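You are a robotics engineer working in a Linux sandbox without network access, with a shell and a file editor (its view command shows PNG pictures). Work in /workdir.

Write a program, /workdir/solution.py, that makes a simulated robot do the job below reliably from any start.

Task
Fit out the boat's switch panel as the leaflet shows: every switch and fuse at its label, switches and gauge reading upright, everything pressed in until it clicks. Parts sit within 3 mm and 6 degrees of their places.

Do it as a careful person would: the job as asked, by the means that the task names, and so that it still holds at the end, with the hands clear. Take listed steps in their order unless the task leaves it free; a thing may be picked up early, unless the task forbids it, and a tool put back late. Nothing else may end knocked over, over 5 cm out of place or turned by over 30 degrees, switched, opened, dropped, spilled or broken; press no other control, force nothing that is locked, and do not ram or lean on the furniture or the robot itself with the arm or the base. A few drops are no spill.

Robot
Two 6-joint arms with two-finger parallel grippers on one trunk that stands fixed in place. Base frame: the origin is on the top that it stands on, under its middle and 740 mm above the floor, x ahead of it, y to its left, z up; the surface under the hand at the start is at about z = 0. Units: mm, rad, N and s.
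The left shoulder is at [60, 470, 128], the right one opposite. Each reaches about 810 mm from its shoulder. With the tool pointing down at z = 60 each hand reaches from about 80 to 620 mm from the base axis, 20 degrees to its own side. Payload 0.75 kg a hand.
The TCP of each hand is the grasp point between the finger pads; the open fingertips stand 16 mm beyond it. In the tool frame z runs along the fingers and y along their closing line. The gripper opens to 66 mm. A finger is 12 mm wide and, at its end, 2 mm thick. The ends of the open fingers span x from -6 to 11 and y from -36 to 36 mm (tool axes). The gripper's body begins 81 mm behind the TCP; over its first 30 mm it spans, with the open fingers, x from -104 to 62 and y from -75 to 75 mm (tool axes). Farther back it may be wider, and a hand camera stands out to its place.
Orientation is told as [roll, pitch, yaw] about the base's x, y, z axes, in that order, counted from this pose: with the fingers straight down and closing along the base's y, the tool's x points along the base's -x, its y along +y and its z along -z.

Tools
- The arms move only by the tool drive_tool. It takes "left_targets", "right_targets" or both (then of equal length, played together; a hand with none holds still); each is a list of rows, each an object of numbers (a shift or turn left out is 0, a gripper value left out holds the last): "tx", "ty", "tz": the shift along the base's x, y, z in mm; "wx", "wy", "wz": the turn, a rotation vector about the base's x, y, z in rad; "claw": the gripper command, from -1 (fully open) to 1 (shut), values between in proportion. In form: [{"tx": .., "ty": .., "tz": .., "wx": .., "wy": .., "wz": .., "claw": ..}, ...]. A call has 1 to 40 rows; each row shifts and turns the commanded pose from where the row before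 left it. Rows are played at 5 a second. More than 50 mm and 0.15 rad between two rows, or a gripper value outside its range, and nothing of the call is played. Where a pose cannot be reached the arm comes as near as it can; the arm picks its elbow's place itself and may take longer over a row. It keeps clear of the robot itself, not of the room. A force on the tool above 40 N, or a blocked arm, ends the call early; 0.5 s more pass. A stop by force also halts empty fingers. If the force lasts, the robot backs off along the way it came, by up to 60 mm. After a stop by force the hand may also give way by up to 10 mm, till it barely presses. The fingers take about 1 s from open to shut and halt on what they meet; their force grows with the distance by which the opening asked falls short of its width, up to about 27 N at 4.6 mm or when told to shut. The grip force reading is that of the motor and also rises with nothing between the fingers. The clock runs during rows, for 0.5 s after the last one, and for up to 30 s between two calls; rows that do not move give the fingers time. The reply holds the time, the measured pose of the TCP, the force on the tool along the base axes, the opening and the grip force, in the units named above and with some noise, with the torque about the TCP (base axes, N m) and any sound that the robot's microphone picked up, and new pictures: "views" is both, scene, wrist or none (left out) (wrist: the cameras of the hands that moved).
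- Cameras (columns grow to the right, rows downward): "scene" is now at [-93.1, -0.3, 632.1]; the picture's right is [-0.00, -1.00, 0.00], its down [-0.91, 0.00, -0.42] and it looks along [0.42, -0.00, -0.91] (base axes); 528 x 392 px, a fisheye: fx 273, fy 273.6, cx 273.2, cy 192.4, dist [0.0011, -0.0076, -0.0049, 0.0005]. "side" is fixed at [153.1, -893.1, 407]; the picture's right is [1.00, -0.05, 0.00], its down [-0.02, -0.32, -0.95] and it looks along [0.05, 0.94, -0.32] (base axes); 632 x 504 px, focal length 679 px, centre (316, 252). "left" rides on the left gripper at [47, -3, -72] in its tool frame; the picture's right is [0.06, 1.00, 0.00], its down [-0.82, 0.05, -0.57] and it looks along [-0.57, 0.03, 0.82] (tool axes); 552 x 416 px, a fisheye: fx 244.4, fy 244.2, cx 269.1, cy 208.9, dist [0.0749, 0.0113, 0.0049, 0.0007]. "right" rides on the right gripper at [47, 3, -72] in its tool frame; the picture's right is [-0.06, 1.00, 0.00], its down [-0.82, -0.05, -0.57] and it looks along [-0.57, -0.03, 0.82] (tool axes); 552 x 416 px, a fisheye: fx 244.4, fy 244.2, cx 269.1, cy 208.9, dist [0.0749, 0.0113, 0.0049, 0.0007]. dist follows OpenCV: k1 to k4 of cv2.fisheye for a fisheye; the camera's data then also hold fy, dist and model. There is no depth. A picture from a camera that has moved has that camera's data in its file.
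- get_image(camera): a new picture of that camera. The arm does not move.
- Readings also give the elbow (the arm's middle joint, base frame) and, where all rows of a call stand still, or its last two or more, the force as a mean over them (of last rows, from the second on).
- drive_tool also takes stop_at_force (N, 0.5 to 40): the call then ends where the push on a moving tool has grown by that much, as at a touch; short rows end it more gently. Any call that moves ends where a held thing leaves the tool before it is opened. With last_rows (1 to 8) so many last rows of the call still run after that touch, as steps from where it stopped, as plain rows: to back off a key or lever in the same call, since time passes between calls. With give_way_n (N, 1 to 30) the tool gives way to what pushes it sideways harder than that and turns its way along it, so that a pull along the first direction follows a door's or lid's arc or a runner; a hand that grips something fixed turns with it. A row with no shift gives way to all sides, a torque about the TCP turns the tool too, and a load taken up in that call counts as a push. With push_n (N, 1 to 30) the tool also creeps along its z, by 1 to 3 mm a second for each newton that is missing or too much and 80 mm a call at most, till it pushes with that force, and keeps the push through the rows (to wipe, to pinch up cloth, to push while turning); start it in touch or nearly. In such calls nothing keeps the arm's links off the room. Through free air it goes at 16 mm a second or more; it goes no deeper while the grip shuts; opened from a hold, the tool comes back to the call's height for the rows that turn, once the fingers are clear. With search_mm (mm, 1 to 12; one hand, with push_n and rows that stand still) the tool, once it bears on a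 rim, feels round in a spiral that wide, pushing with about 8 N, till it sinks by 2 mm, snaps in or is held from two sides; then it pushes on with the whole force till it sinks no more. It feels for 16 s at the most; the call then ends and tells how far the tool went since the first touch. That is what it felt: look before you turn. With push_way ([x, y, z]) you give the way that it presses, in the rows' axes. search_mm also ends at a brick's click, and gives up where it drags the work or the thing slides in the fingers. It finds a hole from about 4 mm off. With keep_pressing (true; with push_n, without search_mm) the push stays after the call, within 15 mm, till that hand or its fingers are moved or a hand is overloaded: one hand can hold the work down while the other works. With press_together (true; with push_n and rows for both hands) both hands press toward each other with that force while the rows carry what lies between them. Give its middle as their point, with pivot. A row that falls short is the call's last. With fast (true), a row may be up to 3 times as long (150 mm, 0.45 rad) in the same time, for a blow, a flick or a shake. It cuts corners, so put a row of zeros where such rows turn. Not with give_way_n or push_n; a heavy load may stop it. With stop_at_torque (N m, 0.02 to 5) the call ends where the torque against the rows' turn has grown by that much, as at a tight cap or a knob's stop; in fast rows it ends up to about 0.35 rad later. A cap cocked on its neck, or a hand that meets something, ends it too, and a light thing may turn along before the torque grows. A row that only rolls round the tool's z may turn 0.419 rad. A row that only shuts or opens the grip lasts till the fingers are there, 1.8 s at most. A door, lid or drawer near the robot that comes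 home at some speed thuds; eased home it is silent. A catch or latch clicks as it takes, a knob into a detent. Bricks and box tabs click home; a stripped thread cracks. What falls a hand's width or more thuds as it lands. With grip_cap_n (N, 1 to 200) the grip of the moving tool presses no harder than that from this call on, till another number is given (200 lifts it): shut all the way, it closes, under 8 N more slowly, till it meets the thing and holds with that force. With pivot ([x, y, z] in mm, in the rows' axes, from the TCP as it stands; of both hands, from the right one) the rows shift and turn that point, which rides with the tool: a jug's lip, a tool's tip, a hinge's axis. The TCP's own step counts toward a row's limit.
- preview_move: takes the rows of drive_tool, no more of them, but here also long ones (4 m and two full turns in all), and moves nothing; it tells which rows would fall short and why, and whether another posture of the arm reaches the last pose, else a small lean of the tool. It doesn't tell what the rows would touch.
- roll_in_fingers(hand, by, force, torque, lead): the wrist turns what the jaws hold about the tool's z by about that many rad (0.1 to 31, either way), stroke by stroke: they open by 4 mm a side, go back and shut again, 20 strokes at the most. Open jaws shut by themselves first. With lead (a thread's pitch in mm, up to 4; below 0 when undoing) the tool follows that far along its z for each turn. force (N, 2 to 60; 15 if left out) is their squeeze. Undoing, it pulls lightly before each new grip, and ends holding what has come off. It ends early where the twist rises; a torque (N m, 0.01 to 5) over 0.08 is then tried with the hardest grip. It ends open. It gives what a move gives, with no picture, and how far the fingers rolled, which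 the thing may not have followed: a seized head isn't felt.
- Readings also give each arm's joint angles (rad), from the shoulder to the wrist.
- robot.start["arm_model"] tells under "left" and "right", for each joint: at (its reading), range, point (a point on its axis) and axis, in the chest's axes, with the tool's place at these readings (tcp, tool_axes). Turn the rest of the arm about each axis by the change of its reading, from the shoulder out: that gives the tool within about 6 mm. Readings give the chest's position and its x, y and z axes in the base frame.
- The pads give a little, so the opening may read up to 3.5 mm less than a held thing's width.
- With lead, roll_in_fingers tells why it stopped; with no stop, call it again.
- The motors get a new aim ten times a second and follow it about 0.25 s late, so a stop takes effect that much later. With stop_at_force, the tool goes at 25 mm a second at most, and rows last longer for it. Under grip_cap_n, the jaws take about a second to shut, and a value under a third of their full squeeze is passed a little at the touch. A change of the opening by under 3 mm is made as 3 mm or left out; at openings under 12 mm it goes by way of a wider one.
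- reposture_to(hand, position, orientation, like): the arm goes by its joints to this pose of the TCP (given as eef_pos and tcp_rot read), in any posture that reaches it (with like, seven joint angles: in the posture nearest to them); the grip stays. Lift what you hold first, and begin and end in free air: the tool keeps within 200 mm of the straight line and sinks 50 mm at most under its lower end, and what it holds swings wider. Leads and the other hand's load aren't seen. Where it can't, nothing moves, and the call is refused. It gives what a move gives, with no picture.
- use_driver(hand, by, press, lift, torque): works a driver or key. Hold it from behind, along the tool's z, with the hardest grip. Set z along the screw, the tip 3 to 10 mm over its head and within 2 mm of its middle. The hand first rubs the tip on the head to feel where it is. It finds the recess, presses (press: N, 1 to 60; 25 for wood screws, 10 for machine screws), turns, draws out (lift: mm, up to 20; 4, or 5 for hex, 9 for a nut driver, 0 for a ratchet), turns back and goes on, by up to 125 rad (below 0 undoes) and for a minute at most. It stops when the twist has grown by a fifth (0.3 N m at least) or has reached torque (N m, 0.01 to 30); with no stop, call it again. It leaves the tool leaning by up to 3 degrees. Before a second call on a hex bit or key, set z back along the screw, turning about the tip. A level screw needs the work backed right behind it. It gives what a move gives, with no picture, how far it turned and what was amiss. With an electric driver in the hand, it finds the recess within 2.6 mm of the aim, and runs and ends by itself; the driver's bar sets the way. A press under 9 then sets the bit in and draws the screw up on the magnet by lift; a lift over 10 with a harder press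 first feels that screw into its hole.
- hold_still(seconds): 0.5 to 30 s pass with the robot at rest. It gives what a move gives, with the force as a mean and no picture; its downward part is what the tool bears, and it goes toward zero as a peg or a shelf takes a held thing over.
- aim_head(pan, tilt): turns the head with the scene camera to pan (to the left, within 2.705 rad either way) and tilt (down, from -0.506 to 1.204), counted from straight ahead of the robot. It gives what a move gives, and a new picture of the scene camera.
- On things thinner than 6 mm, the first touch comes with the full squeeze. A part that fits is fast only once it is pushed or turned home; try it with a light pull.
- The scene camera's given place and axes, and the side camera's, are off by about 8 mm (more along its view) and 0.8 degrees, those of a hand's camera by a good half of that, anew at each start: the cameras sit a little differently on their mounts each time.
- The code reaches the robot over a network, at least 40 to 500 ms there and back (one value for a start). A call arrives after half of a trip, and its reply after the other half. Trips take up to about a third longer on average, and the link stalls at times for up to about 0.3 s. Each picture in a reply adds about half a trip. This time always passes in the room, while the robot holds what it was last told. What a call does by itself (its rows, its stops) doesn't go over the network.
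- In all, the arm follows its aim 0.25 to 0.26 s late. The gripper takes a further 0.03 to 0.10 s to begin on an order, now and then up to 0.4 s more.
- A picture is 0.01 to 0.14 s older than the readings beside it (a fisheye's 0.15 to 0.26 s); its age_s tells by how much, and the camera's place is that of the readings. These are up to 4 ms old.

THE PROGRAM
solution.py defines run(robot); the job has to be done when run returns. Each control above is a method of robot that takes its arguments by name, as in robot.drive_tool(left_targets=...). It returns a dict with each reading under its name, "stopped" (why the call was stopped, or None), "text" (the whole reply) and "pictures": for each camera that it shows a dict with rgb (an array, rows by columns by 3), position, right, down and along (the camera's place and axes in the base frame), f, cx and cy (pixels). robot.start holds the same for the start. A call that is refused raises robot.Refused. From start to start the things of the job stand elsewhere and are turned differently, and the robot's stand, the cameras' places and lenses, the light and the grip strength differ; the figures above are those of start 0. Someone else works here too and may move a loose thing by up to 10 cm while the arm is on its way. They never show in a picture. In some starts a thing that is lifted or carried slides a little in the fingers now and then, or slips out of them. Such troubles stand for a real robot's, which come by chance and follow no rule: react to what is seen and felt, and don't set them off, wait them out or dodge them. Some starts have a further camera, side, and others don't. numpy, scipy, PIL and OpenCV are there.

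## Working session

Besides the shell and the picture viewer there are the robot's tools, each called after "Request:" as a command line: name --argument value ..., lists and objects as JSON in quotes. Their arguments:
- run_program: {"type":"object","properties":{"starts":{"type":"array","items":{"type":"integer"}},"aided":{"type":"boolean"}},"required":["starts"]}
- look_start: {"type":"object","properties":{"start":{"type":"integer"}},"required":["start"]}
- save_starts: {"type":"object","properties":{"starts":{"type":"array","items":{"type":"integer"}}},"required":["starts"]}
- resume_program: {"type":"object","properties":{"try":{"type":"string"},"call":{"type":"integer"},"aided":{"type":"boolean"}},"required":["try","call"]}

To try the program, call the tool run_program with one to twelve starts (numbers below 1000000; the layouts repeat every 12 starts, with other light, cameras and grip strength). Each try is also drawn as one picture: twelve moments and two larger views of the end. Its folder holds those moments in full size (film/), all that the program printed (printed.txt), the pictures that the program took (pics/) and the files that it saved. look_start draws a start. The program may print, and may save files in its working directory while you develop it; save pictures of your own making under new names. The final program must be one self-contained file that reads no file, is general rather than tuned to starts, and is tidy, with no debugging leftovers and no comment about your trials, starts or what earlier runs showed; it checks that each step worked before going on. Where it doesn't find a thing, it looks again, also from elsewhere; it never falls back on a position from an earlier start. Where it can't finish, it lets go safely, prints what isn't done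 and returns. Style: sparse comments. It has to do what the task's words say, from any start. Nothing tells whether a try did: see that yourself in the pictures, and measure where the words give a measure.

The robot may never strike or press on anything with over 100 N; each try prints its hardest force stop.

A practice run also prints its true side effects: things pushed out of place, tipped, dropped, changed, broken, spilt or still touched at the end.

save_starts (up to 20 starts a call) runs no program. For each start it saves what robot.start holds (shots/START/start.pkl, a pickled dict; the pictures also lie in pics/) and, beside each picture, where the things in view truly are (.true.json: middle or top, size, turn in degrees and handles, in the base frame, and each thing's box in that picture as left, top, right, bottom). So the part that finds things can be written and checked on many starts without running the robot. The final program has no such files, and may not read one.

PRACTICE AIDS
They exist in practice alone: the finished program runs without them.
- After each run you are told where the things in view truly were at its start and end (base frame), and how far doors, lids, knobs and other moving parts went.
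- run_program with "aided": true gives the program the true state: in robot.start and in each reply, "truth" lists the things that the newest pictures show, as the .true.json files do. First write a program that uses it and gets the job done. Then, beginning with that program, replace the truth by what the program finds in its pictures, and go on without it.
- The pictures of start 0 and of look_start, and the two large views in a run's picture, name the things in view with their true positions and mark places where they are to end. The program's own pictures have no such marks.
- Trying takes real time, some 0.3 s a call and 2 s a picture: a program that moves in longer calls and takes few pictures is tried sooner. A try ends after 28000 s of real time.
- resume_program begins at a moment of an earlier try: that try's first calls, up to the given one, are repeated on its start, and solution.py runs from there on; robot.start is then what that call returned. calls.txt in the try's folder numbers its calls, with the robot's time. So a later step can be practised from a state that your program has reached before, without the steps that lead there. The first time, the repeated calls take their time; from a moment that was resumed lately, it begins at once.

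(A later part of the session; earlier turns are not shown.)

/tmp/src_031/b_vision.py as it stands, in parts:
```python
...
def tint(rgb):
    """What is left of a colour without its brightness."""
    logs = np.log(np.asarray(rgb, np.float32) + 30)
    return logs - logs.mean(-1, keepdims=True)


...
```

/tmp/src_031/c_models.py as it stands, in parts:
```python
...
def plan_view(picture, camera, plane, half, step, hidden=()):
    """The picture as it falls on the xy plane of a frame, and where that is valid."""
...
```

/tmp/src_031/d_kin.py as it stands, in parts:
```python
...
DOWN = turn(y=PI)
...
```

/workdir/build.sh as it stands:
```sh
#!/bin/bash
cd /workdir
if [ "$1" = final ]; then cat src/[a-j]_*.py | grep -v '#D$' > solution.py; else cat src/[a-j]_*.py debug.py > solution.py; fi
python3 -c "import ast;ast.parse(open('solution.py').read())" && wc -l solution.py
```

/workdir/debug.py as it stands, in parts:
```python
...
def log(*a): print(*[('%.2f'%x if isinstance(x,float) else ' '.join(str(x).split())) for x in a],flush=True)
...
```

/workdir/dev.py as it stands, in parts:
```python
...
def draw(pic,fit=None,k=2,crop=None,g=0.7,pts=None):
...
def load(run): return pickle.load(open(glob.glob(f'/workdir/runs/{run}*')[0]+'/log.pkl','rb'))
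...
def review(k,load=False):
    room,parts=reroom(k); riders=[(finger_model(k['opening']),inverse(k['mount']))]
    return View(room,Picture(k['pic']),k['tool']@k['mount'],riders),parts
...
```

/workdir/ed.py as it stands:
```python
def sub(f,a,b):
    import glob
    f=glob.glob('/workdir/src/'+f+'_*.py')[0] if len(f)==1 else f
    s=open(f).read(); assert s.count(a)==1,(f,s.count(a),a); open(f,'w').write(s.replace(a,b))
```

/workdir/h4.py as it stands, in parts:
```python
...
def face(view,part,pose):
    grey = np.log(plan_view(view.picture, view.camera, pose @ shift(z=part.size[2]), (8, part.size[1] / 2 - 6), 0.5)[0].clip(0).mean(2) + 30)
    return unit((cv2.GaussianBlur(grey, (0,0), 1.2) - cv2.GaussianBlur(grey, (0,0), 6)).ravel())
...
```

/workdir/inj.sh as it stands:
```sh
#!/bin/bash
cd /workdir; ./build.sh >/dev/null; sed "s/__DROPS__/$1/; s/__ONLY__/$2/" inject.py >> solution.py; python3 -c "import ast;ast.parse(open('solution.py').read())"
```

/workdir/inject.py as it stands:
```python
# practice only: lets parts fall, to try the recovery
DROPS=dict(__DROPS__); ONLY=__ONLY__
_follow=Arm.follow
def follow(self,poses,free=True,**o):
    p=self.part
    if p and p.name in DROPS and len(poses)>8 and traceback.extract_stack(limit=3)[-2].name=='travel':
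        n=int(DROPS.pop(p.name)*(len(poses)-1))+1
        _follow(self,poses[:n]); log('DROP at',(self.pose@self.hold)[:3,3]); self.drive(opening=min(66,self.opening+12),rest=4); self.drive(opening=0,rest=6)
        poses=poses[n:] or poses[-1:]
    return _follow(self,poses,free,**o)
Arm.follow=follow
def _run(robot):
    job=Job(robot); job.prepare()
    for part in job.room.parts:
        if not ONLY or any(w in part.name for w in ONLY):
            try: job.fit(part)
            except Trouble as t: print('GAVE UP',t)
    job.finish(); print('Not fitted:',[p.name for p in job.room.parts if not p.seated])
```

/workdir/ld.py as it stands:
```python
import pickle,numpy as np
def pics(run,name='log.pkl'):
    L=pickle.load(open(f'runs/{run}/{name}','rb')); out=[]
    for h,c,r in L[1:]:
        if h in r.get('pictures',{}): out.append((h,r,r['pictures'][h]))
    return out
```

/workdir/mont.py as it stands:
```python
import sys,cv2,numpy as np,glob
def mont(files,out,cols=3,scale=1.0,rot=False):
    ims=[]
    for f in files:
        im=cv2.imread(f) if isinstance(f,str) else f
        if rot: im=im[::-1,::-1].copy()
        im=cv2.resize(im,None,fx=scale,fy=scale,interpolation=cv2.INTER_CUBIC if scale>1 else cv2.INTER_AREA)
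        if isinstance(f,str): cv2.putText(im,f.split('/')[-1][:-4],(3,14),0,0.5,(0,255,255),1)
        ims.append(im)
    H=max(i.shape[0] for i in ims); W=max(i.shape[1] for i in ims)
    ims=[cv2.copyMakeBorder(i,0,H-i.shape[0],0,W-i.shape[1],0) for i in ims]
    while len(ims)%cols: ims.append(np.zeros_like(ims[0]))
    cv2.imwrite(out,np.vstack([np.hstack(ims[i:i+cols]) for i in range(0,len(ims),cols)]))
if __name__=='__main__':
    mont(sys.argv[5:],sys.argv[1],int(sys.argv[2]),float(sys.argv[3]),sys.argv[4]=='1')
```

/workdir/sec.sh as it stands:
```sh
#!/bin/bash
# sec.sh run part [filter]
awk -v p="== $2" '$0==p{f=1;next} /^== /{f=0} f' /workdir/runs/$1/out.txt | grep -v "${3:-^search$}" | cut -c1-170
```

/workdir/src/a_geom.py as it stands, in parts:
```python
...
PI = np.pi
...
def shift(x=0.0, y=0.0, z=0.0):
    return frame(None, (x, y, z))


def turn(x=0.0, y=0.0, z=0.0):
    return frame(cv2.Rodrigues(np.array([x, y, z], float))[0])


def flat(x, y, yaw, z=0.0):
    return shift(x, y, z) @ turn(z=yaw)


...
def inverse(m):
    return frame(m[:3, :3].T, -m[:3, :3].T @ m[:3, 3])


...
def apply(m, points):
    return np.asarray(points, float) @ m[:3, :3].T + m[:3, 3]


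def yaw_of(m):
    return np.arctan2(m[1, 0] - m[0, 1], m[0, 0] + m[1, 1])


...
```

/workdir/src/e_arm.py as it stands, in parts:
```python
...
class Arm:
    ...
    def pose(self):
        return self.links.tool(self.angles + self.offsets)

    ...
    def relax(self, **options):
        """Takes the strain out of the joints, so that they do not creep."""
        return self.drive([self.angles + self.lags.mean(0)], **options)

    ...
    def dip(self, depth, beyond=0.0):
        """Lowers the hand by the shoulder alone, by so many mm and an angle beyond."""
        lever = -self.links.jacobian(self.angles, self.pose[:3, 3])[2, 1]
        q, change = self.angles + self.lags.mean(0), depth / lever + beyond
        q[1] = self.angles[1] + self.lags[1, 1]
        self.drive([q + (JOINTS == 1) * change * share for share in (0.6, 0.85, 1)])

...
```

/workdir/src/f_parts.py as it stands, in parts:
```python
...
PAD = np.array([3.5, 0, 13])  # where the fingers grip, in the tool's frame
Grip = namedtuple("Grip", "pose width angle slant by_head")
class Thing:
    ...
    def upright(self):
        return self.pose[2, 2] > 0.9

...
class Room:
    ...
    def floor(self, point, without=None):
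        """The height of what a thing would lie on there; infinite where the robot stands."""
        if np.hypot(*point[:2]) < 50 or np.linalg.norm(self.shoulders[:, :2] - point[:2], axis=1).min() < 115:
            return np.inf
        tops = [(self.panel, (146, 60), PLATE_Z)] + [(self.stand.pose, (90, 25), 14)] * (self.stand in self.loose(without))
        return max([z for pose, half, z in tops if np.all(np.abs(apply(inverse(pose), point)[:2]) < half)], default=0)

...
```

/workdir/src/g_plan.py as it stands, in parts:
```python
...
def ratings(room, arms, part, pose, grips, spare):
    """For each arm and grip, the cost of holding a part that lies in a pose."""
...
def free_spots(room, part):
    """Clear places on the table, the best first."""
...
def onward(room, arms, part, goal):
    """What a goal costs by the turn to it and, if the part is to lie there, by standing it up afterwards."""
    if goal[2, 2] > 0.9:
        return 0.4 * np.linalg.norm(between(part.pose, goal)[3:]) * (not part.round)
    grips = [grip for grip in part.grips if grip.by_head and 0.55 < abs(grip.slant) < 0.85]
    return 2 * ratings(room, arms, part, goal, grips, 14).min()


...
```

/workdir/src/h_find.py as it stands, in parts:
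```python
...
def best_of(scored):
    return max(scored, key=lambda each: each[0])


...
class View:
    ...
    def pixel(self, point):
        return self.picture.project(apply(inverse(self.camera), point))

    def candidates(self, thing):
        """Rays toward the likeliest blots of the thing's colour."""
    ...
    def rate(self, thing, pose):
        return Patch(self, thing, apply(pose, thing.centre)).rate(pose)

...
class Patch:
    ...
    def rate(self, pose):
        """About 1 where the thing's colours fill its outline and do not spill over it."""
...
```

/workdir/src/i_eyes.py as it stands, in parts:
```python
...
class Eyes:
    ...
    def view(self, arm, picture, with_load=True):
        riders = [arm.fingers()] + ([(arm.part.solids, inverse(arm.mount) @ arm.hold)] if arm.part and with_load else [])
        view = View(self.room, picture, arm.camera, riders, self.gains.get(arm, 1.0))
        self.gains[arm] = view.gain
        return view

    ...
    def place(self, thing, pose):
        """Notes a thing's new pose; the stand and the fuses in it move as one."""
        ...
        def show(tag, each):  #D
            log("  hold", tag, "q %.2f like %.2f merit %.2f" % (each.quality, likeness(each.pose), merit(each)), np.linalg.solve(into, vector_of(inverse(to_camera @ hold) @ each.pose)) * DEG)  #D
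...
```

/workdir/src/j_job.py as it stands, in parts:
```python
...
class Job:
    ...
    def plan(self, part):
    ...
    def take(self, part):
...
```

```bash
cd /workdir && cp -r src src_032 && cat ed.py && cat runs/03[0-2]*/out.txt | grep "^hold firm" | awk '{print $4}' | sort -n | head -20 | tr '\n' ' '; cat > p1.py <<'EOF'
from ed import sub
sub('f','''    def floor(self, point, without=None):''','''    def floor(self, point, without=None, margin=0):''')
sub('f','''if np.all(np.abs(apply(inverse(pose), point)[:2]) < half)], default=0)''','''if np.all(np.abs(apply(inverse(pose), point)[:2]) - half < margin)], default=0)''')
sub('h','''            if self.room.floor(middle, thing) != floor or slotted and floor != 14:''','''            if floor not in (self.room.floor(middle, thing, margin) for margin in (0, 8)) or slotted and floor != 14:''')
sub('i','''        if not slotted and (score < 0.55 or thorough and not part.upright):''','''        if not slotted and (score < 0.55 or thorough and (part.failures or not part.upright)):''')
sub('h','''                rough = [(self.rate(thing, pose), pose) for _, pose in itertools.chain(*guesses)
                         if self.riders or all(np.linalg.norm(apply(pose, thing.centre) - at) > 15 for at in thing.refuted)]
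''','''                rough = [(self.rate(thing, pose) * trust(pose), pose) for _, pose in itertools.chain(*guesses)]
''')
sub('h','''                best = best_of([best] + [(odds * score, pose) for score, pose in fine])''','''                best = best_of([best] + [(odds * trust(pose) * score, pose) for score, pose in fine])''')
sub('h','''        best, rays = (0.0, None), self.candidates(thing)
''','''        def trust(pose):
            refutals = sum(np.linalg.norm(apply(pose, thing.centre) - at) < 15 for at in thing.refuted)
            return (0.85 if self.riders else 0.3) ** refutals

        best, rays = (0.0, None), self.candidates(thing)
''')
sub('f','''Grip = namedtuple("Grip", "pose width angle slant by_head")''','''Grip = namedtuple("Grip", "pose width angle slant by_head by_corner", defaults=[False])''')
sub('f','''    tilts = turn(), turn(x=PI / 2)

''','''    tilts = turn(), turn(x=PI / 2)

    def __init__(self, *args):
        super().__init__(*args)
        for angle, side, slant in itertools.product((PI / 2, -PI / 2), (1, -1), (0.6, 0.7, 0.8, 0.9)):
            pad = shift(0.6 * side, 0, 15.5) @ turn(y=-side * slant) @ shift(-5.4 * side, 0, 3)
            self.grips.append(Grip(turn(z=angle) @ pad @ DOWN @ shift(*-PAD), 19.2, angle, side * slant, True, True))

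''')
sub('g','''    usable = np.flatnonzero(np.isfinite(taking).any((0, 1)))
''','''    usable = [k for k in np.flatnonzero(np.isfinite(taking).any((0, 1))) if not (part.upright and part.grips[k].by_corner)]
''')
sub('g','''        costs = np.array([ratings(room, arms, part, goal, grips, 8) + onward(room, arms, part, goal) for goal in goals])''',
'''        early = shift(z=4 * (to_seat and not part.upright))  # a fuse held by its corners is let go half way in
        costs = np.array([ratings(room, arms, part, early @ goal, grips, 8) + onward(room, arms, part, goal) for goal in goals])''')
sub('j','''        self.spin = turn(z=plan.grip.angle)''','''        self.spin = turn(z=plan.grip.angle * self.part.round)''')
sub('j','''        picture = arm.relax(opening=0, rest=7, look=True)
''','''        if plan.grip.by_corner:
            arm.dip(2.5)
        picture = arm.relax(opening=0, rest=7, look=True)
''')
EOF
python3 p1.py && ./inj.sh "{'orange fuse':0,'purple fuse':0.3,'red fuse':0.5,'yellow fuse':0.15,'blue fuse':0.05}" "['fuse']"
```

```text
def sub(f,a,b):
    import glob
    f=glob.glob('/workdir/src/'+f+'_*.py')[0] if len(f)==1 else f
    s=open(f).read(); assert s.count(a)==1,(f,s.count(a),a); open(f,'w').write(s.replace(a,b))
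0.33 0.36 0.39 0.39 0.39 0.41 0.42 0.42 0.43 0.43 0.45 0.46 0.46 0.47 0.47 0.48 0.49 0.49 0.50 0.50 
```

Request:
run_program --starts '[0]' --aided true

```text
start 0: the program ran to its end; ended at 1382 s after 668 calls; force stops 2, the hardest at 52 N; side effects: none; picture: runs/034_start0/film.png
truly, at the start (base frame, mm): red rocker switch middle [89.0, 114.0, 18.0], turned -53.0 degrees; white rocker switch middle [100.0, 169.0, 18.0], turned -85.0 degrees; blue rocker switch middle [118.0, 238.0, 18.0], turned -56.0 degrees; green rocker switch middle [321.0, 84.0, 18.0], turned -105.0 degrees; yellow rocker switch middle [329.0, 135.0, 18.0], turned -108.0 degrees; orange fuse middle [214.0, -266.0, 17.0], turned -94.0 degrees; purple fuse middle [281.0, -271.0, 17.0], turned -94.0 degrees; red fuse middle [146.0, -262.0, 17.0], turned -94.0 degrees; yellow fuse middle [248.0, -269.0, 17.0], turned -94.0 degrees; blue fuse middle [180.0, -264.0, 17.0], turned -94.0 degrees; volt gauge middle [164.0, -344.0, 17.0], turned -104.0 degrees; power outlet middle [223.0, -339.0, 20.0], turned -101.0 degrees; rubber dust cap middle [336.0, -349.0, 12.0], turned -66.0 degrees; switch panel leaflet middle [488.0, -34.0, 133.0], turned -96.0 degrees; fuse stand middle [214.0, -266.0, 7.0], turned -4.0 degrees
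truly, at the end (base frame, mm):
```

```bash
cd /workdir && sed -n '/^== /,$p' runs/034_start0/out.txt | grep -v "^overview\|^stand\|^search$\|^panel q\|neighbour" | cut -c1-150 | awk '!/^search/ || c++<25' | head -120; cat dev.py | head -60
```

```text
== orange fuse
search blue fuse 0.89 orange fuse 0.86 yellow fuse 0.81 red fuse 0.65 purple fuse 0.63
plan right 0 0.20 19.20 True True [182.3 72.9 49. ] 0
pre 0.89 [-0.6 1. -0. 0. -0. -0.7]
TRUE pre [-0.7 -0.5 0.5] tilt 0 0 yaw -1
plan right 0 0.20 19.20 True True [182.3 72.9 49. ] 0
pre 0.89 [-0.4 0.3 -0.1 0. 0. -1.2]
TRUE pre [-0.8 -0.4 0.5] tilt 0 0 yaw 0
grip 3.80 [ 0.9 0.6 -0.6 -0.4 0.2 -0.2]
hold firm q 0.74 like 0.45 merit 3.81 [-0.1 -0.1 0. 0. 0.1 -0. ]
hold loose q 0.67 like 0.48 merit 3.80 [ 0. -0.1 0.4 0.1 -2.7 -0.5]
TRUE held [ 0.7 0.4 -0.7] tilt 0 0 yaw 0
DROP at [ 213.6 -265.9 54.5]
Trying again: the orange fuse has slipped out.
search orange fuse 0.80
plan right 0 0.20 19.20 True True [182.3 72.9 49. ] 0
pre 0.89 [-0.1 0.6 -0. 0. -0. 0.5]
TRUE pre [-1.2 -0.4 0.5] tilt 0 0 yaw -2
plan right 0 0.20 19.20 True True [182.3 72.9 49. ] 0
pre 0.90 [-0.1 -0.2 -0. 0. 0. 0.5]
TRUE pre [-1.2 -0.5 0.5] tilt 0 0 yaw -2
grip 3.80 [ 0.3 -0.3 0.3 0. 0.1 -0.2]
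hold firm q 0.58 like 0.33 merit 3.53 [-0.1 -0.1 0. -0. 0. -0. ]
hold loose q 0.63 like 0.45 merit 3.92 [-0.2 -0.2 0.7 -0.1 -2.9 -0.3]
TRUE held [ 0.7 1.4 -0.7] tilt 0 0 yaw -1
hold firm q 0.77 like 0.78 merit 5.21 [ 0.5 -0. -0.1 -0.1 -0.3 -0. ]
TRUE held [0.3 0. 0.3] tilt 0 0 yaw -1
 hover [ 0.4 0.3 11.1 1.3 -0.4 -3.1] 2
 dip [ 0.2 0.1 6.5 1.3 -0.1 -3.2] 4
 push [ 0. 0. -4.] [-0.6 0.1 4.4 -0. 0.3 -0.4] 9
 push [ 0 0 -6] [-1. -0.2 2.6 -0. 0.3 -0.3] 13
*** snap 244.60
 push [ 0 0 -10] [-0.9 0.3 1.1 -0.2 0.4 0.2] 12
sits q 0.74 rate 0.92 marks 0.00 [-0. -0.3 0.1 0.2 -0. 1.5]
TRUE sits [-0.1 -0.8 0.4] tilt 1 0 yaw -2
seated True True
== purple fuse
plan right 0 0.00 19.20 True True [183. 30.8 49. ] 0
pre 0.87 [-0. -1.2 0. 0. -0. 1. ]
TRUE pre [-2.3 -1.2 0.7] tilt 0 0 yaw -2
plan right 0 0.00 19.20 True True [183. 30.8 49. ] 0
pre 0.86 [-0.4 -0.4 -0. 0. -0. -0.3]
TRUE pre [-2.2 -0.9 0.7] tilt 0 0 yaw -1
grip 3.80 [-1.1 -0.5 -0.5 0.2 -0.2 0.1]
hold firm q 0.61 like 0.77 merit 4.75 [-0.5 -0.1 -0.1 0. -0.1 -0. ]
TRUE held [ 0.4 1.5 -0.7] tilt 0 0 yaw 0
DROP at [ 289.8 -174.9 73.1]
Trying again: the purple fuse has slipped out.
search purple fuse 0.00
search purple fuse 0.00
search purple fuse 0.00
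search purple fuse 0.66
pre 0.92 [-0.9 -0. -0.9 -0. -2. -0.2]
TRUE pre [-6. -5.8 0.4] tilt 90 90 yaw -1
Trying again: there is no grip for the purple fuse.
pre 0.90 [ 0.1 -0. 0.4 -0. -0.5 -0.1]
TRUE pre [-5.8 -5.5 0.4] tilt 90 90 yaw 0
Trying again: there is no grip for the purple fuse.
pre 0.90 [ 0.1 -0. -0.3 -0. -0.3 0. ]
TRUE pre [-6. -5.7 0.4] tilt 90 90 yaw 0
Trying again: there is no grip for the purple fuse.
pre 0.90 [ 0. -0. -0.1 -0. -0. -0. ]
TRUE pre [-6.1 -5.8 0.4] tilt 90 90 yaw 0
Trying again: there is no grip for the purple fuse.
pre 0.91 [-0.1 -0. 0.3 -0. 0.4 0.1]
TRUE pre [-5.9 -5.6 0.4] tilt 90 90 yaw 0
Trying again: there is no grip for the purple fuse.
pre 0.90 [-0.2 -0. -0. 0. -0.3 -0. ]
TRUE pre [-5.7 -5.7 0.5] tilt 90 90 yaw 0
Trying again: there is no grip for the purple fuse.
pre 0.91 [-0. -0. 0.2 -0. 0.2 0. ]
TRUE pre [-5.6 -5.6 0.5] tilt 90 90 yaw 0
Trying again: there is no grip for the purple fuse.
pre 0.90 [ 0.3 -0. -0.2 -0. -0.3 -0. ]
TRUE pre [-5.9 -5.5 0.5] tilt 90 90 yaw 0
Trying again: there is no grip for the purple fuse.
pre 0.91 [-0.1 -0. 0. -0. -0.2 0. ]
TRUE pre [-5.9 -5.6 0.5] tilt 90 90 yaw 0
Trying again: there is no grip for the purple fuse.
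== red fuse
plan right 0 0.00 19.20 True True [183.3 -11.2 49. ] 0
pre 0.74 [ 0. -0.6 -0. 0. -0. 1.1]
TRUE pre [-1.7 -0.9 0.7] tilt 0 0 yaw -2
plan right 0 0.00 19.20 True True [183.3 -11.2 49. ] 0
pre 0.77 [ 0. 0.4 -0. 0. -0. -0.3]
TRUE pre [-1.4 -1.4 0.8] tilt 0 0 yaw -2
grip 3.80 [-0.5 -1.2 -0.1 -0.1 -0.2 0.3]
hold firm q 0.77 like 0.81 merit 4.87 [ 0.2 -0.1 0. 0. -0.1 -0. ]
TRUE held [ 1.6 1.6 -0.8] tilt 1 0 yaw -1
DROP at [ 179.8 -127.5 84.6]
Trying again: the red fuse has slipped out.
search red fuse 0.00
search red fuse 0.00
search red fuse 0.00
search red fuse 0.40
search red fuse 0.39
search red fuse 0.35
search red fuse 0.08
search red fuse 0.15
search red fuse 0.19
search red fuse 0.11
search red fuse 0.23
search red fuse 0.50
pre 0.55 [-0. -0. 0.7 -0.1 -0.1 0. ]
Trying again: there is no grip for the red fuse.
pre 0.55 [-0. 0.1 0.2 0.8 0.3 0. ]
Trying again: there is no grip for the red fuse.
pre 0.55 [-0.2 0.1 -0.1 0. -0.2 0. ]
Trying again: there is no grip for the red fuse.
pre 0.55 [-0. 0. 0.1 0.1 0.1 0. ]
Trying again: there is no grip for the red fuse.
pre 0.55 [-0. -0. -0.2 -0.3 0.2 0. ]
Trying again: there is no grip for the red fuse.
pre 0.55 [ 0.1 0.1 -0.2 0.5 -0.5 -0. ]
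Trying again: there is no grip for the red fuse.
pre 0.55 [-0.1 -0.3 -0.2 -1.8 0.2 0. ]
Trying again: there is no grip for the red fuse.
pre 0.55 [ 0.2 -0. 0.5 0.2 -0.1 -0. ]
Trying again: there is no grip for the red fuse.
pre 0.55 [-0.2 0.1 -0.1 -0.1 0.1 -0. ]
import glob,pickle,sys,json
import numpy as np
np.set_printoptions(precision=2,suppress=True,linewidth=200)
for f in sorted(glob.glob('/workdir/src/[a-i]_*.py')): exec(compile(open(f).read(),f,'exec'))
from mont import mont
from ld import pics
def draw(pic,fit=None,k=2,crop=None,g=0.7,pts=None):
    im=(255*(pic.rgb[...,::-1]/255.)**g).astype(np.uint8); im=cv2.resize(im,None,fx=k,fy=k,interpolation=cv2.INTER_CUBIC)
    for f in (fit if isinstance(fit,list) else [fit]):
        if f is None or not hasattr(f,'edges'): continue
        px=pic.project(apply(f.pose,f.edges.points))
        for p,w,w0 in zip(px,f.weight,f.edges.weight):
            cv2.circle(im,tuple(np.round(((p+.5)*k-.5)*16).astype(int)),20,(0,255,0) if w>0.3*w0 else (0,0,255),-1,cv2.LINE_AA,4)
    if pts is not None:
        for p in pts: cv2.circle(im,tuple(np.round(((p+.5)*k-.5)*16).astype(int)),20,(255,255,0),-1,cv2.LINE_AA,4)
    if crop is not None:
        (x,y),w=np.round(np.array(crop[:2])*k).astype(int),int(crop[2]*k)
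        x=np.clip(x,0,im.shape[1]); y=np.clip(y,0,im.shape[0])
        im=cv2.copyMakeBorder(im,w,w,w,w,0)[y:y+2*w,x:x+2*w]
    return im[::-1,::-1].copy()
def synth(pic,scene,up,ground=(165,160,140)):
    px=np.stack(np.meshgrid(np.arange(pic.size[0]),np.arange(pic.size[1])),-1)
    return np.clip(render(scene,pic.rays(px).reshape(-1,3),up,ground)[1],0,255).reshape(*px.shape[:2],3).astype(np.uint8)
def sample_ids(build,D,fit):
    """how each edge point moves with the dimensions: returns dict name -> (n,3) derivative"""
    def bodies(S): return [b for s in S for b in (s,*s.holes)]
    B=bodies(build(D)); P=fit.edges.points
    A=np.vstack([b.corners[b.edges[:,0]] for b in B]); Bb=np.vstack([b.corners[b.edges[:,1]] for b in B])
    ok=np.concatenate([np.full(len(b.edges),b.weight>0) for b in B])
    d=Bb-A; t=np.clip(np.einsum('nec,ec->ne',P[:,None]-A,d)/(np.sum(d*d,1)+1e-12),0,1)
    dist=np.linalg.norm(P[:,None]-A-t[...,None]*d,axis=2)+(~ok)*9; e=dist.argmin(1); t=t[np.arange(len(P)),e]
    return e,t
def edge_table(S):
    B=[b for s in S for b in (s,*s.holes)]
    return np.vstack([b.corners[b.edges[:,0]] for b in B]),np.vstack([b.corners[b.edges[:,1]] for b in B])
def bundle(build,D,free,views,iters=4,sig=3.0,verbose=True,reaches=(4,3)):
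    """views: list of dict(pic,pose,cov,guess,others,up); updates D and poses"""
    for it in range(iters):
        S=build(D); A0,B0=edge_table(S); dT={}
        for n in free:
            A1,B1=edge_table(build({**D,n:D[n]+0.02})); dT[n]=((A1-A0)/0.02,(B1-B0)/0.02)
        H=np.eye(len(free))/sig**2; g=np.zeros(len(free)); Q=[]; R=[]
        for v in views:
            f=Fit(v['pic'],S,v.get('guess',v['pose']),v['cov'],v.get('others',()),v.get('up'),reaches=reaches,start=v['pose'],**({'ground':v['ground']} if 'ground' in v else {})); v['pose']=f.pose; v['fit']=f; Q.append(f.quality)
            if not hasattr(f,'edges'): continue
            E=f.edges; e,t=sample_ids(build,D,f); base=E.offsets(f.pose)
            Jp=np.array([(E.offsets(f.pose@pose_of(d))-base)/d.sum() for d in np.diag([0.05]*3+[0.001]*3)]).T
            Jd=[]
            for n in free:
                dp=dT[n][0][e]*(1-t[:,None])+dT[n][1][e]*t[:,None]
                Jd.append((np.sum((E.picture.project(apply(f.pose,E.points+0.02*dp))-E.pixels)*E.across,1)-base)/0.02)
            Jd=np.array(Jd).T; err,good=E.match(f.pose,1.0); w=E.weight*good/(1+(err/1.2)**2)**2/0.64
            pr=np.linalg.inv(v['cov']); Hpp=(Jp.T*w)@Jp+pr; Hpd=(Jp.T*w)@Jd; gp=(Jp.T*w)@err+pr@vector_of(inverse(f.pose)@v.get('guess',v['pose']))
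            H+=(Jd.T*w)@Jd-Hpd.T@np.linalg.solve(Hpp,Hpd); g+=(Jd.T*w)@err-Hpd.T@np.linalg.solve(Hpp,gp)
            R.append(np.sqrt(np.sum(w*err**2)/(w.sum()+1e-9)))
        dx=np.linalg.solve(H,g)
        for n,x in zip(free,dx): D[n]+=x
        if verbose: print(it,'q',np.round(np.mean(Q),3),'rms',np.round(np.mean(R),3),'step',np.abs(dx).max().round(2))
    sd=np.sqrt(np.diag(np.linalg.inv(H)))
    if verbose: print(' '.join(f'{n}={D[n]:.2f}({s:.2f})' for n,s in zip(free,sd)))
```

View /workdir/runs/034_start0/film.png

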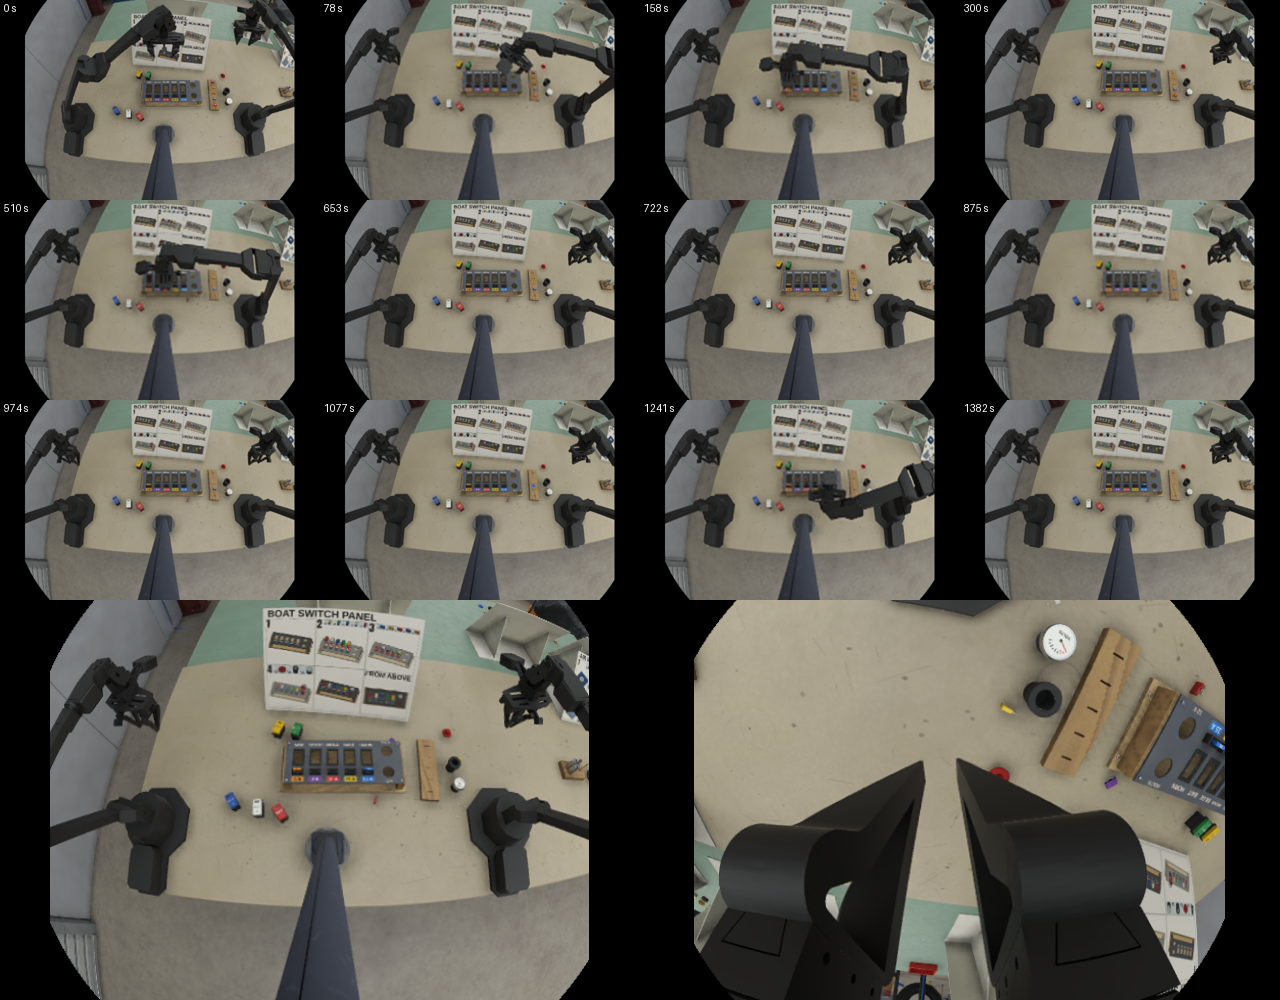

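```bash
cd /workdir && export OMP_NUM_THREADS=1 && ./sec.sh 034_start0 "yellow fuse" "^overview\|^stand\|^search\|^panel q\|neighbour" | head -40; ./sec.sh 034_start0 "blue fuse" "^overview\|^stand\|^search\|^panel q\|neighbour" | head -30; grep -n STOP runs/034_start0/out.txt; sed -n 60,100p dev.py; cat g11.py
```

```text
plan right 0 0.00 19.20 True True [183.6 -53.2 49. ] 0
pre 0.93 [ 0.4 0.5 -0. 0. -0. 1.8]
plan right 0 0.00 19.20 True True [183.6 -53.2 49. ] 0
pre 0.93 [-0.2 0.3 -0. 0. 0. -0.5]
grip 3.80 [-0.5 0.5 -0.8 -0.2 -0.3 0.5]
hold firm q 0.59 like 0.65 merit 4.34 [-0.2 0.1 0. 0. -0.1 0. ]
DROP at [ 252.3 -263.8 55.9]
Trying again: the yellow fuse has slipped out.
pre 0.55 [ 0.1 0.9 -0. -0.3 -0.7 -1.4]
Trying again: there is no grip for the yellow fuse.
pre 0.55 [-1.7 -0.5 -0.3 0.5 0.9 -0.8]
Trying again: there is no grip for the yellow fuse.
pre 0.55 [-0.1 0.2 -0.5 -0.9 1.1 0.5]
Trying again: there is no grip for the yellow fuse.
pre 0.55 [-0.4 0. 0.3 -1. -0.5 1. ]
Trying again: there is no grip for the yellow fuse.
pre 0.55 [ 0. 0.1 -0.1 -0.5 -0.4 0.4]
Trying again: there is no grip for the yellow fuse.
plan right 90 -0.90 33.20 True True [183.6 -53.2 49. ] 0
pre 0.53 [ 0.6 -0.1 3.5 0. -0.6 -0.7]
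pre 0.55 [ 1.1 1.6 -2. -0.1 -0.4 -0.4]
Trying again: there is no grip for the yellow fuse.
pre 0.55 [-2. -0.7 -1.3 -0.9 1. 0.1]
Trying again: there is no grip for the yellow fuse.
plan right 90 -0.90 33.20 True True [183.6 -53.2 49. ] 0
pre 0.41 [ 0.8 -1.7 2. 3.8 -1. 1. ]
pre 0.55 [ 1. 1.5 -1.2 -0.8 -0.6 -0.8]
Trying again: there is no grip for the yellow fuse.
pre 0.55 [-1.6 -0.5 -0.9 -1.2 1.2 0.4]
Trying again: there is no grip for the yellow fuse.
plan right 0 0.00 19.20 True True [183.9 -95.2 49. ] 0
pre 0.91 [ 0.5 -0.5 -0. 0. -0. 1.6]
plan right 0 0.00 19.20 True True [183.9 -95.2 49. ] 0
pre 0.89 [ 0. 0.1 -0. 0. -0. -0.4]
grip 3.80 [-0.6 0.4 -0.2 0. 0. -0.3]
hold firm q 0.84 like 0.74 merit 5.08 [-0.2 -0.1 -0. 0. -0.2 -0. ]
DROP at [ 185.6 -258.9 57.2]
Trying again: the blue fuse has slipped out.
plan right 0 0.00 19.20 True True [183.9 -95.2 49. ] 0
pre 0.23 [-0.4 3.6 0. 0. 0. 27. ]
Trying again: the blue fuse is not where it was.
plan right 90 -0.70 33.20 True True [183.9 -95.2 49. ] 0
pre 0.86 [-1.4 -0.4 0.8 -1.6 -0.3 -0.5]
plan right 90 -0.70 33.20 True True [183.9 -95.2 49. ] 0
pre 0.83 [ 0.5 -0.7 -0.3 -1.3 1.2 -0.8]
plan right -90 0.90 33.20 True True [183.9 -95.2 49. ] 0
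pre 0.96 [ 0.7 0. -0.8 -0.8 -1.4 -0.5]
grip 17.90 [-0.3 1. 1.7 0.2 -0. 0.2]
hold firm q 0.76 like 0.89 merit 5.17 [ 0.3 0. -0. -0. -0.1 0. ]
hold SLID 1.0 q 0.61 like 0.35 merit 3.47 [-1.1 -0. -0.1 0.1 -0. -0. ]
hold loose q 0.60 like 0.34 merit 3.66 [-1.4 -0.1 -0.2 0.1 7.2 -0.2]
 hover [ 1.7 -0. 14.2 -0.4 0.5 1.3] -6
 dip [ 0.5 -0.4 5.6 -0.7 1.8 1.4] 5
 push [ 0. 0. -4.] [-0.4 -0.3 4.1 0.8 -0. -0.5] 9
 push [ 0 0 -6] [-0.5 -0.4 4. 1. -0.2 -0.7] 16
 push [ 0 0 -10] [-0.5 -0.3 4.1 2.4 -1.1 -1.5] 24
 push [ 0 0 -14] [-0.6 -0.3 3.8 3.6 -1.5 -2.6] 31
 push [ 6. 0. -14.] [-0.5 -0.1 3.9 3.4 -1.3 -2.1] 37
STOP stopped in row 5 (right hand): the force on the tool passed its limit at 52 N (the readings are from after the stop); the commanded pose is now the measured one 1251
 push [ -6. 0. -14.] [-0.7 -0.2 4. 4.6 -1.9 -3.5] 1
276:STOP stopped in row 5 (right hand): the force on the tool passed its limit at 52 N (the readings are from after the stop); the commanded pose is now the measured one 1251.50
285:STOP stopped in row 2 (right hand): the force on the tool passed its limit at 41 N (the readings are from after the stop); the commanded pose is now the measured one 1281.80
    if verbose: print(' '.join(f'{n}={D[n]:.2f}({s:.2f})' for n,s in zip(free,sd)))
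    return D
def colours(views,S):
    """median real colour for each rendered colour"""
    from collections import defaultdict
    A=defaultdict(list)
    for v in views:
        pic=v['pic']; px=np.stack(np.meshgrid(np.arange(pic.size[0]),np.arange(pic.size[1])),-1)
        d,c,o=render([(S,v['pose']),*v.get('others',())],pic.rays(px).reshape(-1,3),v['pose'][:3,2] if v.get('up') is None else v['up'],(0,0,0))
        key=(np.round(c/3).astype(int)@[1,256,65536]*(o==0)).reshape(px.shape[:2]).astype(np.float32)
        ok=(cv2.erode(key,np.ones((3,3)))==cv2.dilate(key,np.ones((3,3))))&(key>0)&pic.shows(px,10)
        for k in np.unique(key[ok]): A[int(k)].append(pic.rgb[ok&(key==k)])
    for k,x in sorted(A.items(),key=lambda a:-sum(map(len,a[1])))[:24]:
        x=np.vstack(x); print([k%256*3,k//256%256*3,k//65536*3],len(x),np.median(x,0),end=' | ')
    print()
def read(r,h): return frame(Rotation.from_euler('xyz',r[h+'_tcp_rot']).as_matrix(),r[h+'_eef_pos'])@DOWN
NOM=MOUNTS
def fitmount(pic,h,w):
    g=inverse(NOM[h]); A=adjoint(NOM[h]); cov=A@spread(3.5,3.5,6,.006,.006,.006)@A.T
    return max((Fit(pic,finger_model(w),g,cov,up=-g[:3,2],reaches=(20,10,5,3),start=shift(*d)@g) for d in [(0,0,0),(6,0,0),(-6,0,0),(0,6,0),(0,-6,0)]),key=lambda f:f.support)
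DEG=np.array([1,1,1,57.3,57.3,57.3])
def load(run): return pickle.load(open(glob.glob(f'/workdir/runs/{run}*')[0]+'/log.pkl','rb'))
def reroom(k):
    room=Room([(60,470,128.),(60,-470,128.)]); room.panel,room.leaflet,room.stand.pose=k['panel'],k['leaflet'],k['stand']
    for p in room.parts: p.pose=k['poses'][p.name]
    return room,{p.name:p for p in room.parts}
def review(k,load=False):
    room,parts=reroom(k); riders=[(finger_model(k['opening']),inverse(k['mount']))]
    return View(room,Picture(k['pic']),k['tool']@k['mount'],riders),parts
def patchim(view,thing,pose,n=330):
    P=Patch(view,thing,apply(pose,thing.centre)); kinds,depth=P.masks(pose)
    px=view.picture.project(P.rays); real=view.picture.sample(px).clip(0,255)
    ims=[255*(real[...,::-1]/255)**0.7]+[np.dstack([s*0,np.maximum(s,0)*255,np.maximum(-s,0)*255]) for s in P.signs]
    out=[]
    for j,im in enumerate(ims):
        im=cv2.resize(im.astype(np.uint8),(n,n),interpolation=cv2.INTER_NEAREST); K=cv2.resize(kinds.astype(np.uint8),(n,n),interpolation=cv2.INTER_NEAREST)
        im[cv2.dilate(K,np.ones((2,2)))!=K]=(255,255,255); out.append(im[::-1,::-1].copy())
    cv2.putText(out[0],'%s %.2f'%(thing.name,P.rate(pose)),(3,14),0,0.5,(0,255,255),1)
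    return out
from dev import *
# g11.py run:part:tag:idx  full pictures with the believed outline
out=[]
for a in sys.argv[1:]:
    run,name,tag,idx=a.split(':'); K=[k for k in load(run) if k['tag']==tag and (k['part'] or '').startswith(name)]
    for i in map(int,idx.split(',')):
        k=K[i]; v,parts=review(k); p=parts[k['part']]; pic=v.picture
        X=k['tool']@k['hold'] if tag=='held' else p.pose
        pts=None if X is None else v.pixel(apply(X,p.corners))
        im=draw(pic,None,1,None,0.7,pts); cv2.putText(im,'%s %s %s %d'%(run[-2:],name,tag,i),(3,14),0,0.5,(0,255,255),1); out.append(im)
        for t in k['truth'] or []:
            if t['name'].replace('rocker ','').endswith(p.name): print(a,i,np.round(t['centre']),t['tilt'],t['yaw'],'| est',None if X is None else (apply(X,p.centre).round(),round(np.degrees(tilt_of(X)))))
mont(out,'v/a.png',3)
```

```bash
cd /workdir && export OMP_NUM_THREADS=1 && sed -n 276,310p runs/034_start0/out.txt | cut -c1-160; cat > g12.py <<'EOF'
from dev import *
# g12.py run:part:tag:idx  close crops, plain and with the believed corners
out=[]
for a in sys.argv[1:]:
    run,name,tag,idx=a.split(':'); K=[k for k in load(run) if k['tag']==tag and (k['part'] or '').startswith(name)]
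    for i in map(int,idx.split(',')):
        k=K[i]; v,parts=review(k); p=parts[k['part']]; pic=v.picture
        X=k['tool']@k['hold'] if tag=='held' else p.pose
        c=v.pixel(apply(X,p.centre))
        for pts in (None,v.pixel(apply(X,p.corners))):
            im=draw(pic,None,4,(*c,38),0.8,pts); cv2.putText(im,'%s %s %d'%(name,tag,i),(3,14),0,0.5,(0,255,255),1); out.append(im)
mont(out,'v/a.png',4)
EOF
python3 g12.py 034:purple:pre:2 034:red:pre:2 034:yellow:pre:2,7 034:blue:pre:3,5 034:blue:held:1,2
```

```text
STOP stopped in row 5 (right hand): the force on the tool passed its limit at 52 N (the readings are from after the stop); the commanded pose is now the measure
 push [ -6. 0. -14.] [-0.7 -0.2 4. 4.6 -1.9 -3.5] 1
panel q 0.78 sup 746 [-0.3 -0.3 0.1 -0.3 0.1 0.1]
sits q 0.81 rate 0.69 marks 0.00 [-0.7 -0.9 3.4 2.7 -2.8 0. ]
seated False False
press 8 [ 0.9 -0.5 0.4 -0.3 -0.3 0.6] 17
press 14 [ 0.9 -0.5 0.4 -0.4 -0.6 0.5] 23
press 20 [ 0.7 -0.5 0.3 -0.5 -1. 0.6] 31
press 25 [ 0.6 -0.4 0.3 -0.6 -1.1 0.7] 36
STOP stopped in row 2 (right hand): the force on the tool passed its limit at 41 N (the readings are from after the stop); the commanded pose is now the measure
press 29 [ 0. 0.2 0.3 -0.6 -1.4 0.9] 1
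panel q 0.90 sup 776 [-0.2 -0.3 -0.1 -0.1 0.1 -0. ]
sits q 0.72 rate 0.91 marks 0.00 [-0. -1. 1.8 4.7 -0.2 1.5]
seated False False
plan right 180 -0.10 19.20 True True [183.3 -95.5 49. ] 0
pre 0.80 [-1.5 -0.7 1.3 -6.5 0. 0.6]
plan right 180 -0.20 19.20 True True [183.3 -95.5 49. ] 0
pre 0.68 [ 1.3 -1.7 2.9 -5.3 1. 1.3]
grip 4.20 [-0.2 -2.3 0.1 0. 0.1 -0.4]
hold firm q 0.59 like 0.46 merit 4.23 [1. 0.1 0.2 0.2 0.1 0. ]
hold loose q 0.69 like 0.46 merit 4.37 [ 0.8 0.1 0.9 0.6 -3.3 -1.1]
panel q 0.86 sup 457 [ 0.4 -0.3 -0.3 -0.3 -0.2 0. ]
hold firm q 0.71 like 0.68 merit 4.93 [-0.3 0.1 0. -0. -0.1 -0. ]
 hover [ 1.5 -0.2 12.7 0.5 -0.6 -0.3] -4
 dip [ 1.1 -0.2 7.2 0.8 0. -0.4] 8
 push [ 0. 0. -4.] [ 1.1 -0.3 7.1 -0. 0.1 0.1] 10
 push [ 0 0 -6] [ 1.1 -0.2 7. -0. 0.1 0.2] 10
 push [ 0 0 -8] [ 1. -0.2 6.9 -0.2 0.2 0.3] 12
 push [ 0 0 -12] [-2.2 -0.4 4.6 -0.9 1. 0.8] 16
 push [ 0 0 -6] [-2.1 -0.3 4.6 -0.3 0.6 0.3] 16
 push [ 0 0 -10] [-2.1 -0.3 4.5 -0.5 0.7 0.4] 16
 push [ 0 0 -14] [-2.1 -0.3 4.5 -0.6 0.7 0.8] 19
*** snap 1365.90
 push [ 6. 0. -14.] [-0.2 0.1 1.6 0.3 0.1 -0.4] 18
panel q 0.86 sup 488 [ 0. -0.4 0. -0.2 -0.1 0.1]
```

View /workdir/v/a.png

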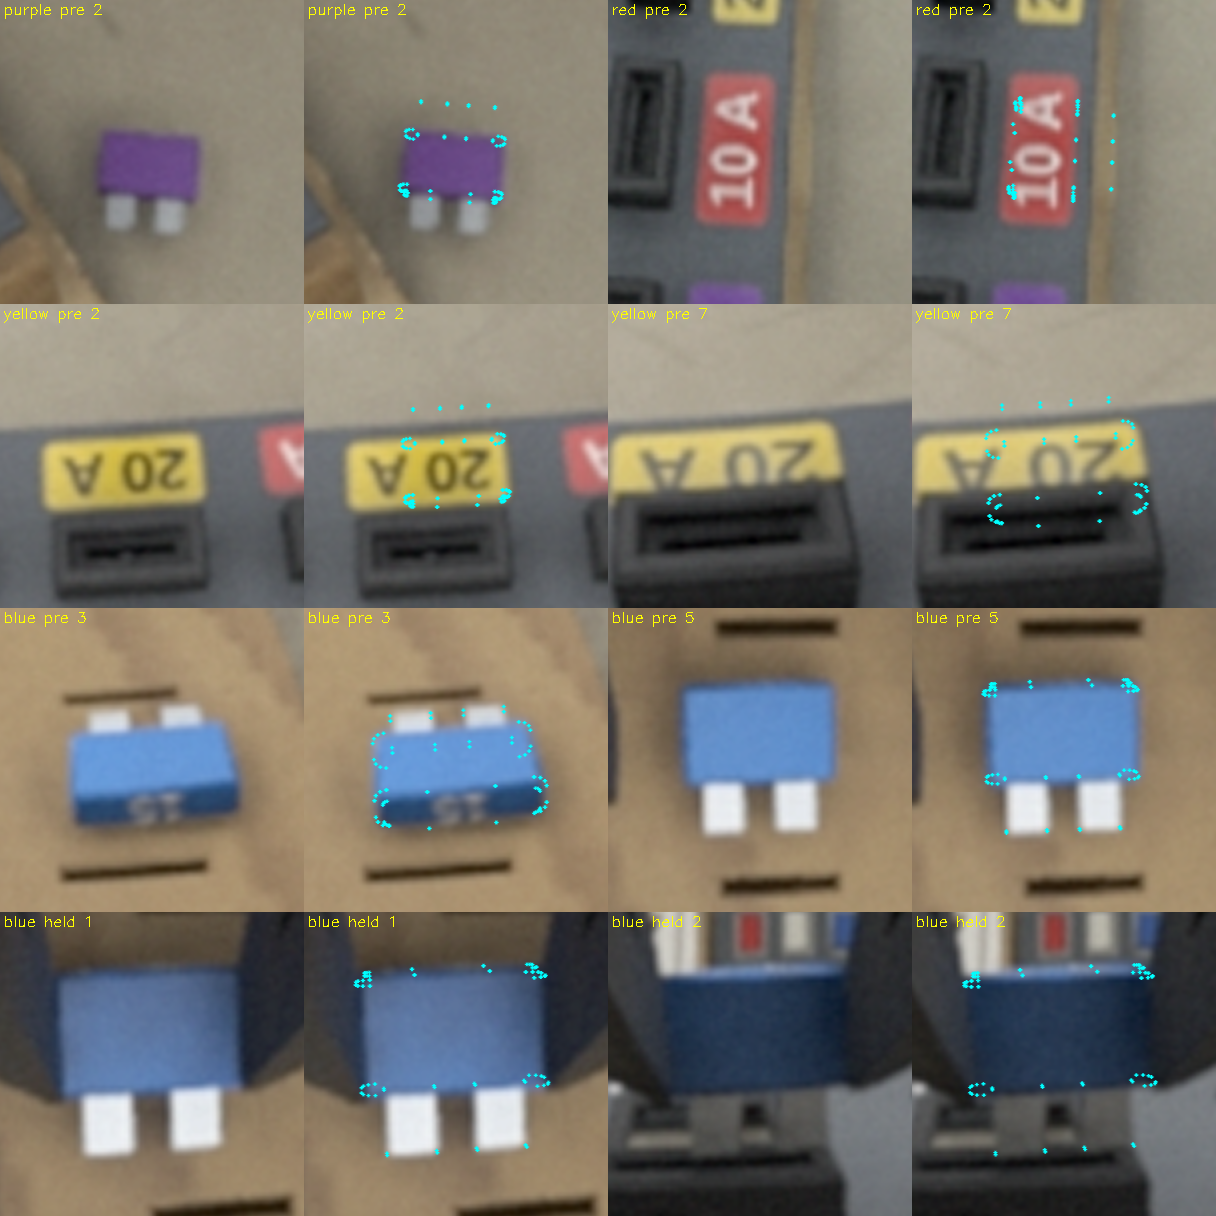

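```bash
cd /workdir && cat > p2.py <<'EOF'
from ed import sub
sub('h','''    return np.max(signs, 0)
''','''    return np.max(signs, 0) * (np.linalg.norm(tint(ground) - tint(colour), axis=-1) > 0.12 if vivid else 1)
''')
sub('h','''        return abs(high - low) / (high + low + 0.1), pose @ turn(z=PI * (low > high))
''','''        return abs(high - low) / (high + low + 0.1), pose @ turn(z=PI * (low > high))

    def blades(self, pose):
        """The same for a fuse that lies flat, by the side on which its two blades show."""
        poses = pose, pose @ shift(z=26) @ turn(y=PI)
        faces = [plan_view(self.picture, self.camera, each @ shift(z=3) @ turn(x=PI / 2), (9.4, 1.2), 1.175)[0] for each in poses]
        stripes = [np.linalg.norm((-1, 2, -2, 2, -1) @ np.log(face.clip(0) + 30).mean(0)[::4]) for face in faces]
        return np.ptp(stripes) / (sum(stripes) + 0.1), poses[np.argmax(stripes)]
''')
sub('i','''            clear, turned = view.upright(part, pose)
            self.place(part, turned if clear > 0.3 else pose)
''','''            clear, turned = view.blades(pose) if isinstance(part, Fuse) and pose[2, 2] < 0.5 else view.upright(part, pose)
            self.place(part, turned if clear > 0.3 else pose)
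''')
sub('i','''            if thorough and part.marked:  #D''','''            if thorough and clear:  #D''')
sub('f','''(1, -1), (0.6, 0.7, 0.8, 0.9)):''','''(1, -1), (0.6, 0.7, 0.8, 0.9, 1.2, 1.5)):''')
sub('g','''    if not isinstance(part, Fuse):
        for rests, (x, y) in itertools.product([part.rests[:1], part.rests[1:-1]][:2 - part.upright], free_spots(room, part)):
            yield [flat(x, y, yaw_of(room.panel) + k * PI / 6) @ rest for k in range(12) for rest in rests], False
''','''    standing = [] if isinstance(part, Fuse) else [part.rests[:1]]
    lying = [] if part.upright else [[rest for rest in part.rests if abs(rest[2, 2]) < 0.9]]
    for rests, (x, y) in itertools.product(standing + lying, free_spots(room, part)):
        yield [flat(x, y, yaw_of(room.panel) + k * PI / 6) @ rest for k in range(12) for rest in rests], False
''')
sub('j','''        if isinstance(part, Fuse):
            pushes += [(6, 0, 14),''','''        if part.plan.grip.by_corner:
            pushes = []
        elif isinstance(part, Fuse):
            pushes += [(6, 0, 14),''')
sub('j','''                    pressed = False
                    if not held:
                        self.take(part)
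''','''                    if not held:
                        self.take(part)
                    pressed = part.plan.grip.by_corner
''')
EOF
python3 p2.py && cat > t_bl.py <<'EOF'
from dev import *
for k in load('034'):
    if k['tag']=='pre' and k['part'] in('purple fuse','blue fuse','red fuse','yellow fuse'):
        v,parts=review(k); p=parts[k['part']]
        if p.pose is not None and p.pose[2,2]<.5:
            c,t=v.blades(p.pose); print(k['part'],round(k['time']),'clear %.2f'%c,'flip',not np.allclose(t,p.pose),'rate %.2f'%v.rate(p,p.pose))
EOF
OMP_NUM_THREADS=1 python3 t_bl.py | awk '{c[$1]++; if(c[$1]<5) print}'
```

```text
purple fuse 349 clear 0.95 flip True rate 0.92
purple fuse 363 clear 0.87 flip True rate 0.90
purple fuse 378 clear 0.95 flip True rate 0.90
purple fuse 392 clear 0.88 flip True rate 0.90
red fuse 644 clear 0.10 flip False rate 0.01
red fuse 661 clear 0.04 flip False rate -0.02
red fuse 678 clear 0.14 flip True rate 0.00
red fuse 695 clear 0.14 flip True rate -0.00
yellow fuse 864 clear 0.45 flip True rate 0.02
yellow fuse 886 clear 0.29 flip True rate 0.04
yellow fuse 902 clear 0.55 flip True rate 0.03
yellow fuse 918 clear 0.60 flip True rate 0.03
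blue fuse 1154 clear 0.55 flip False rate 0.86
blue fuse 1164 clear 0.37 flip True rate 0.83
blue fuse 1181 clear 0.93 flip False rate 0.96
```

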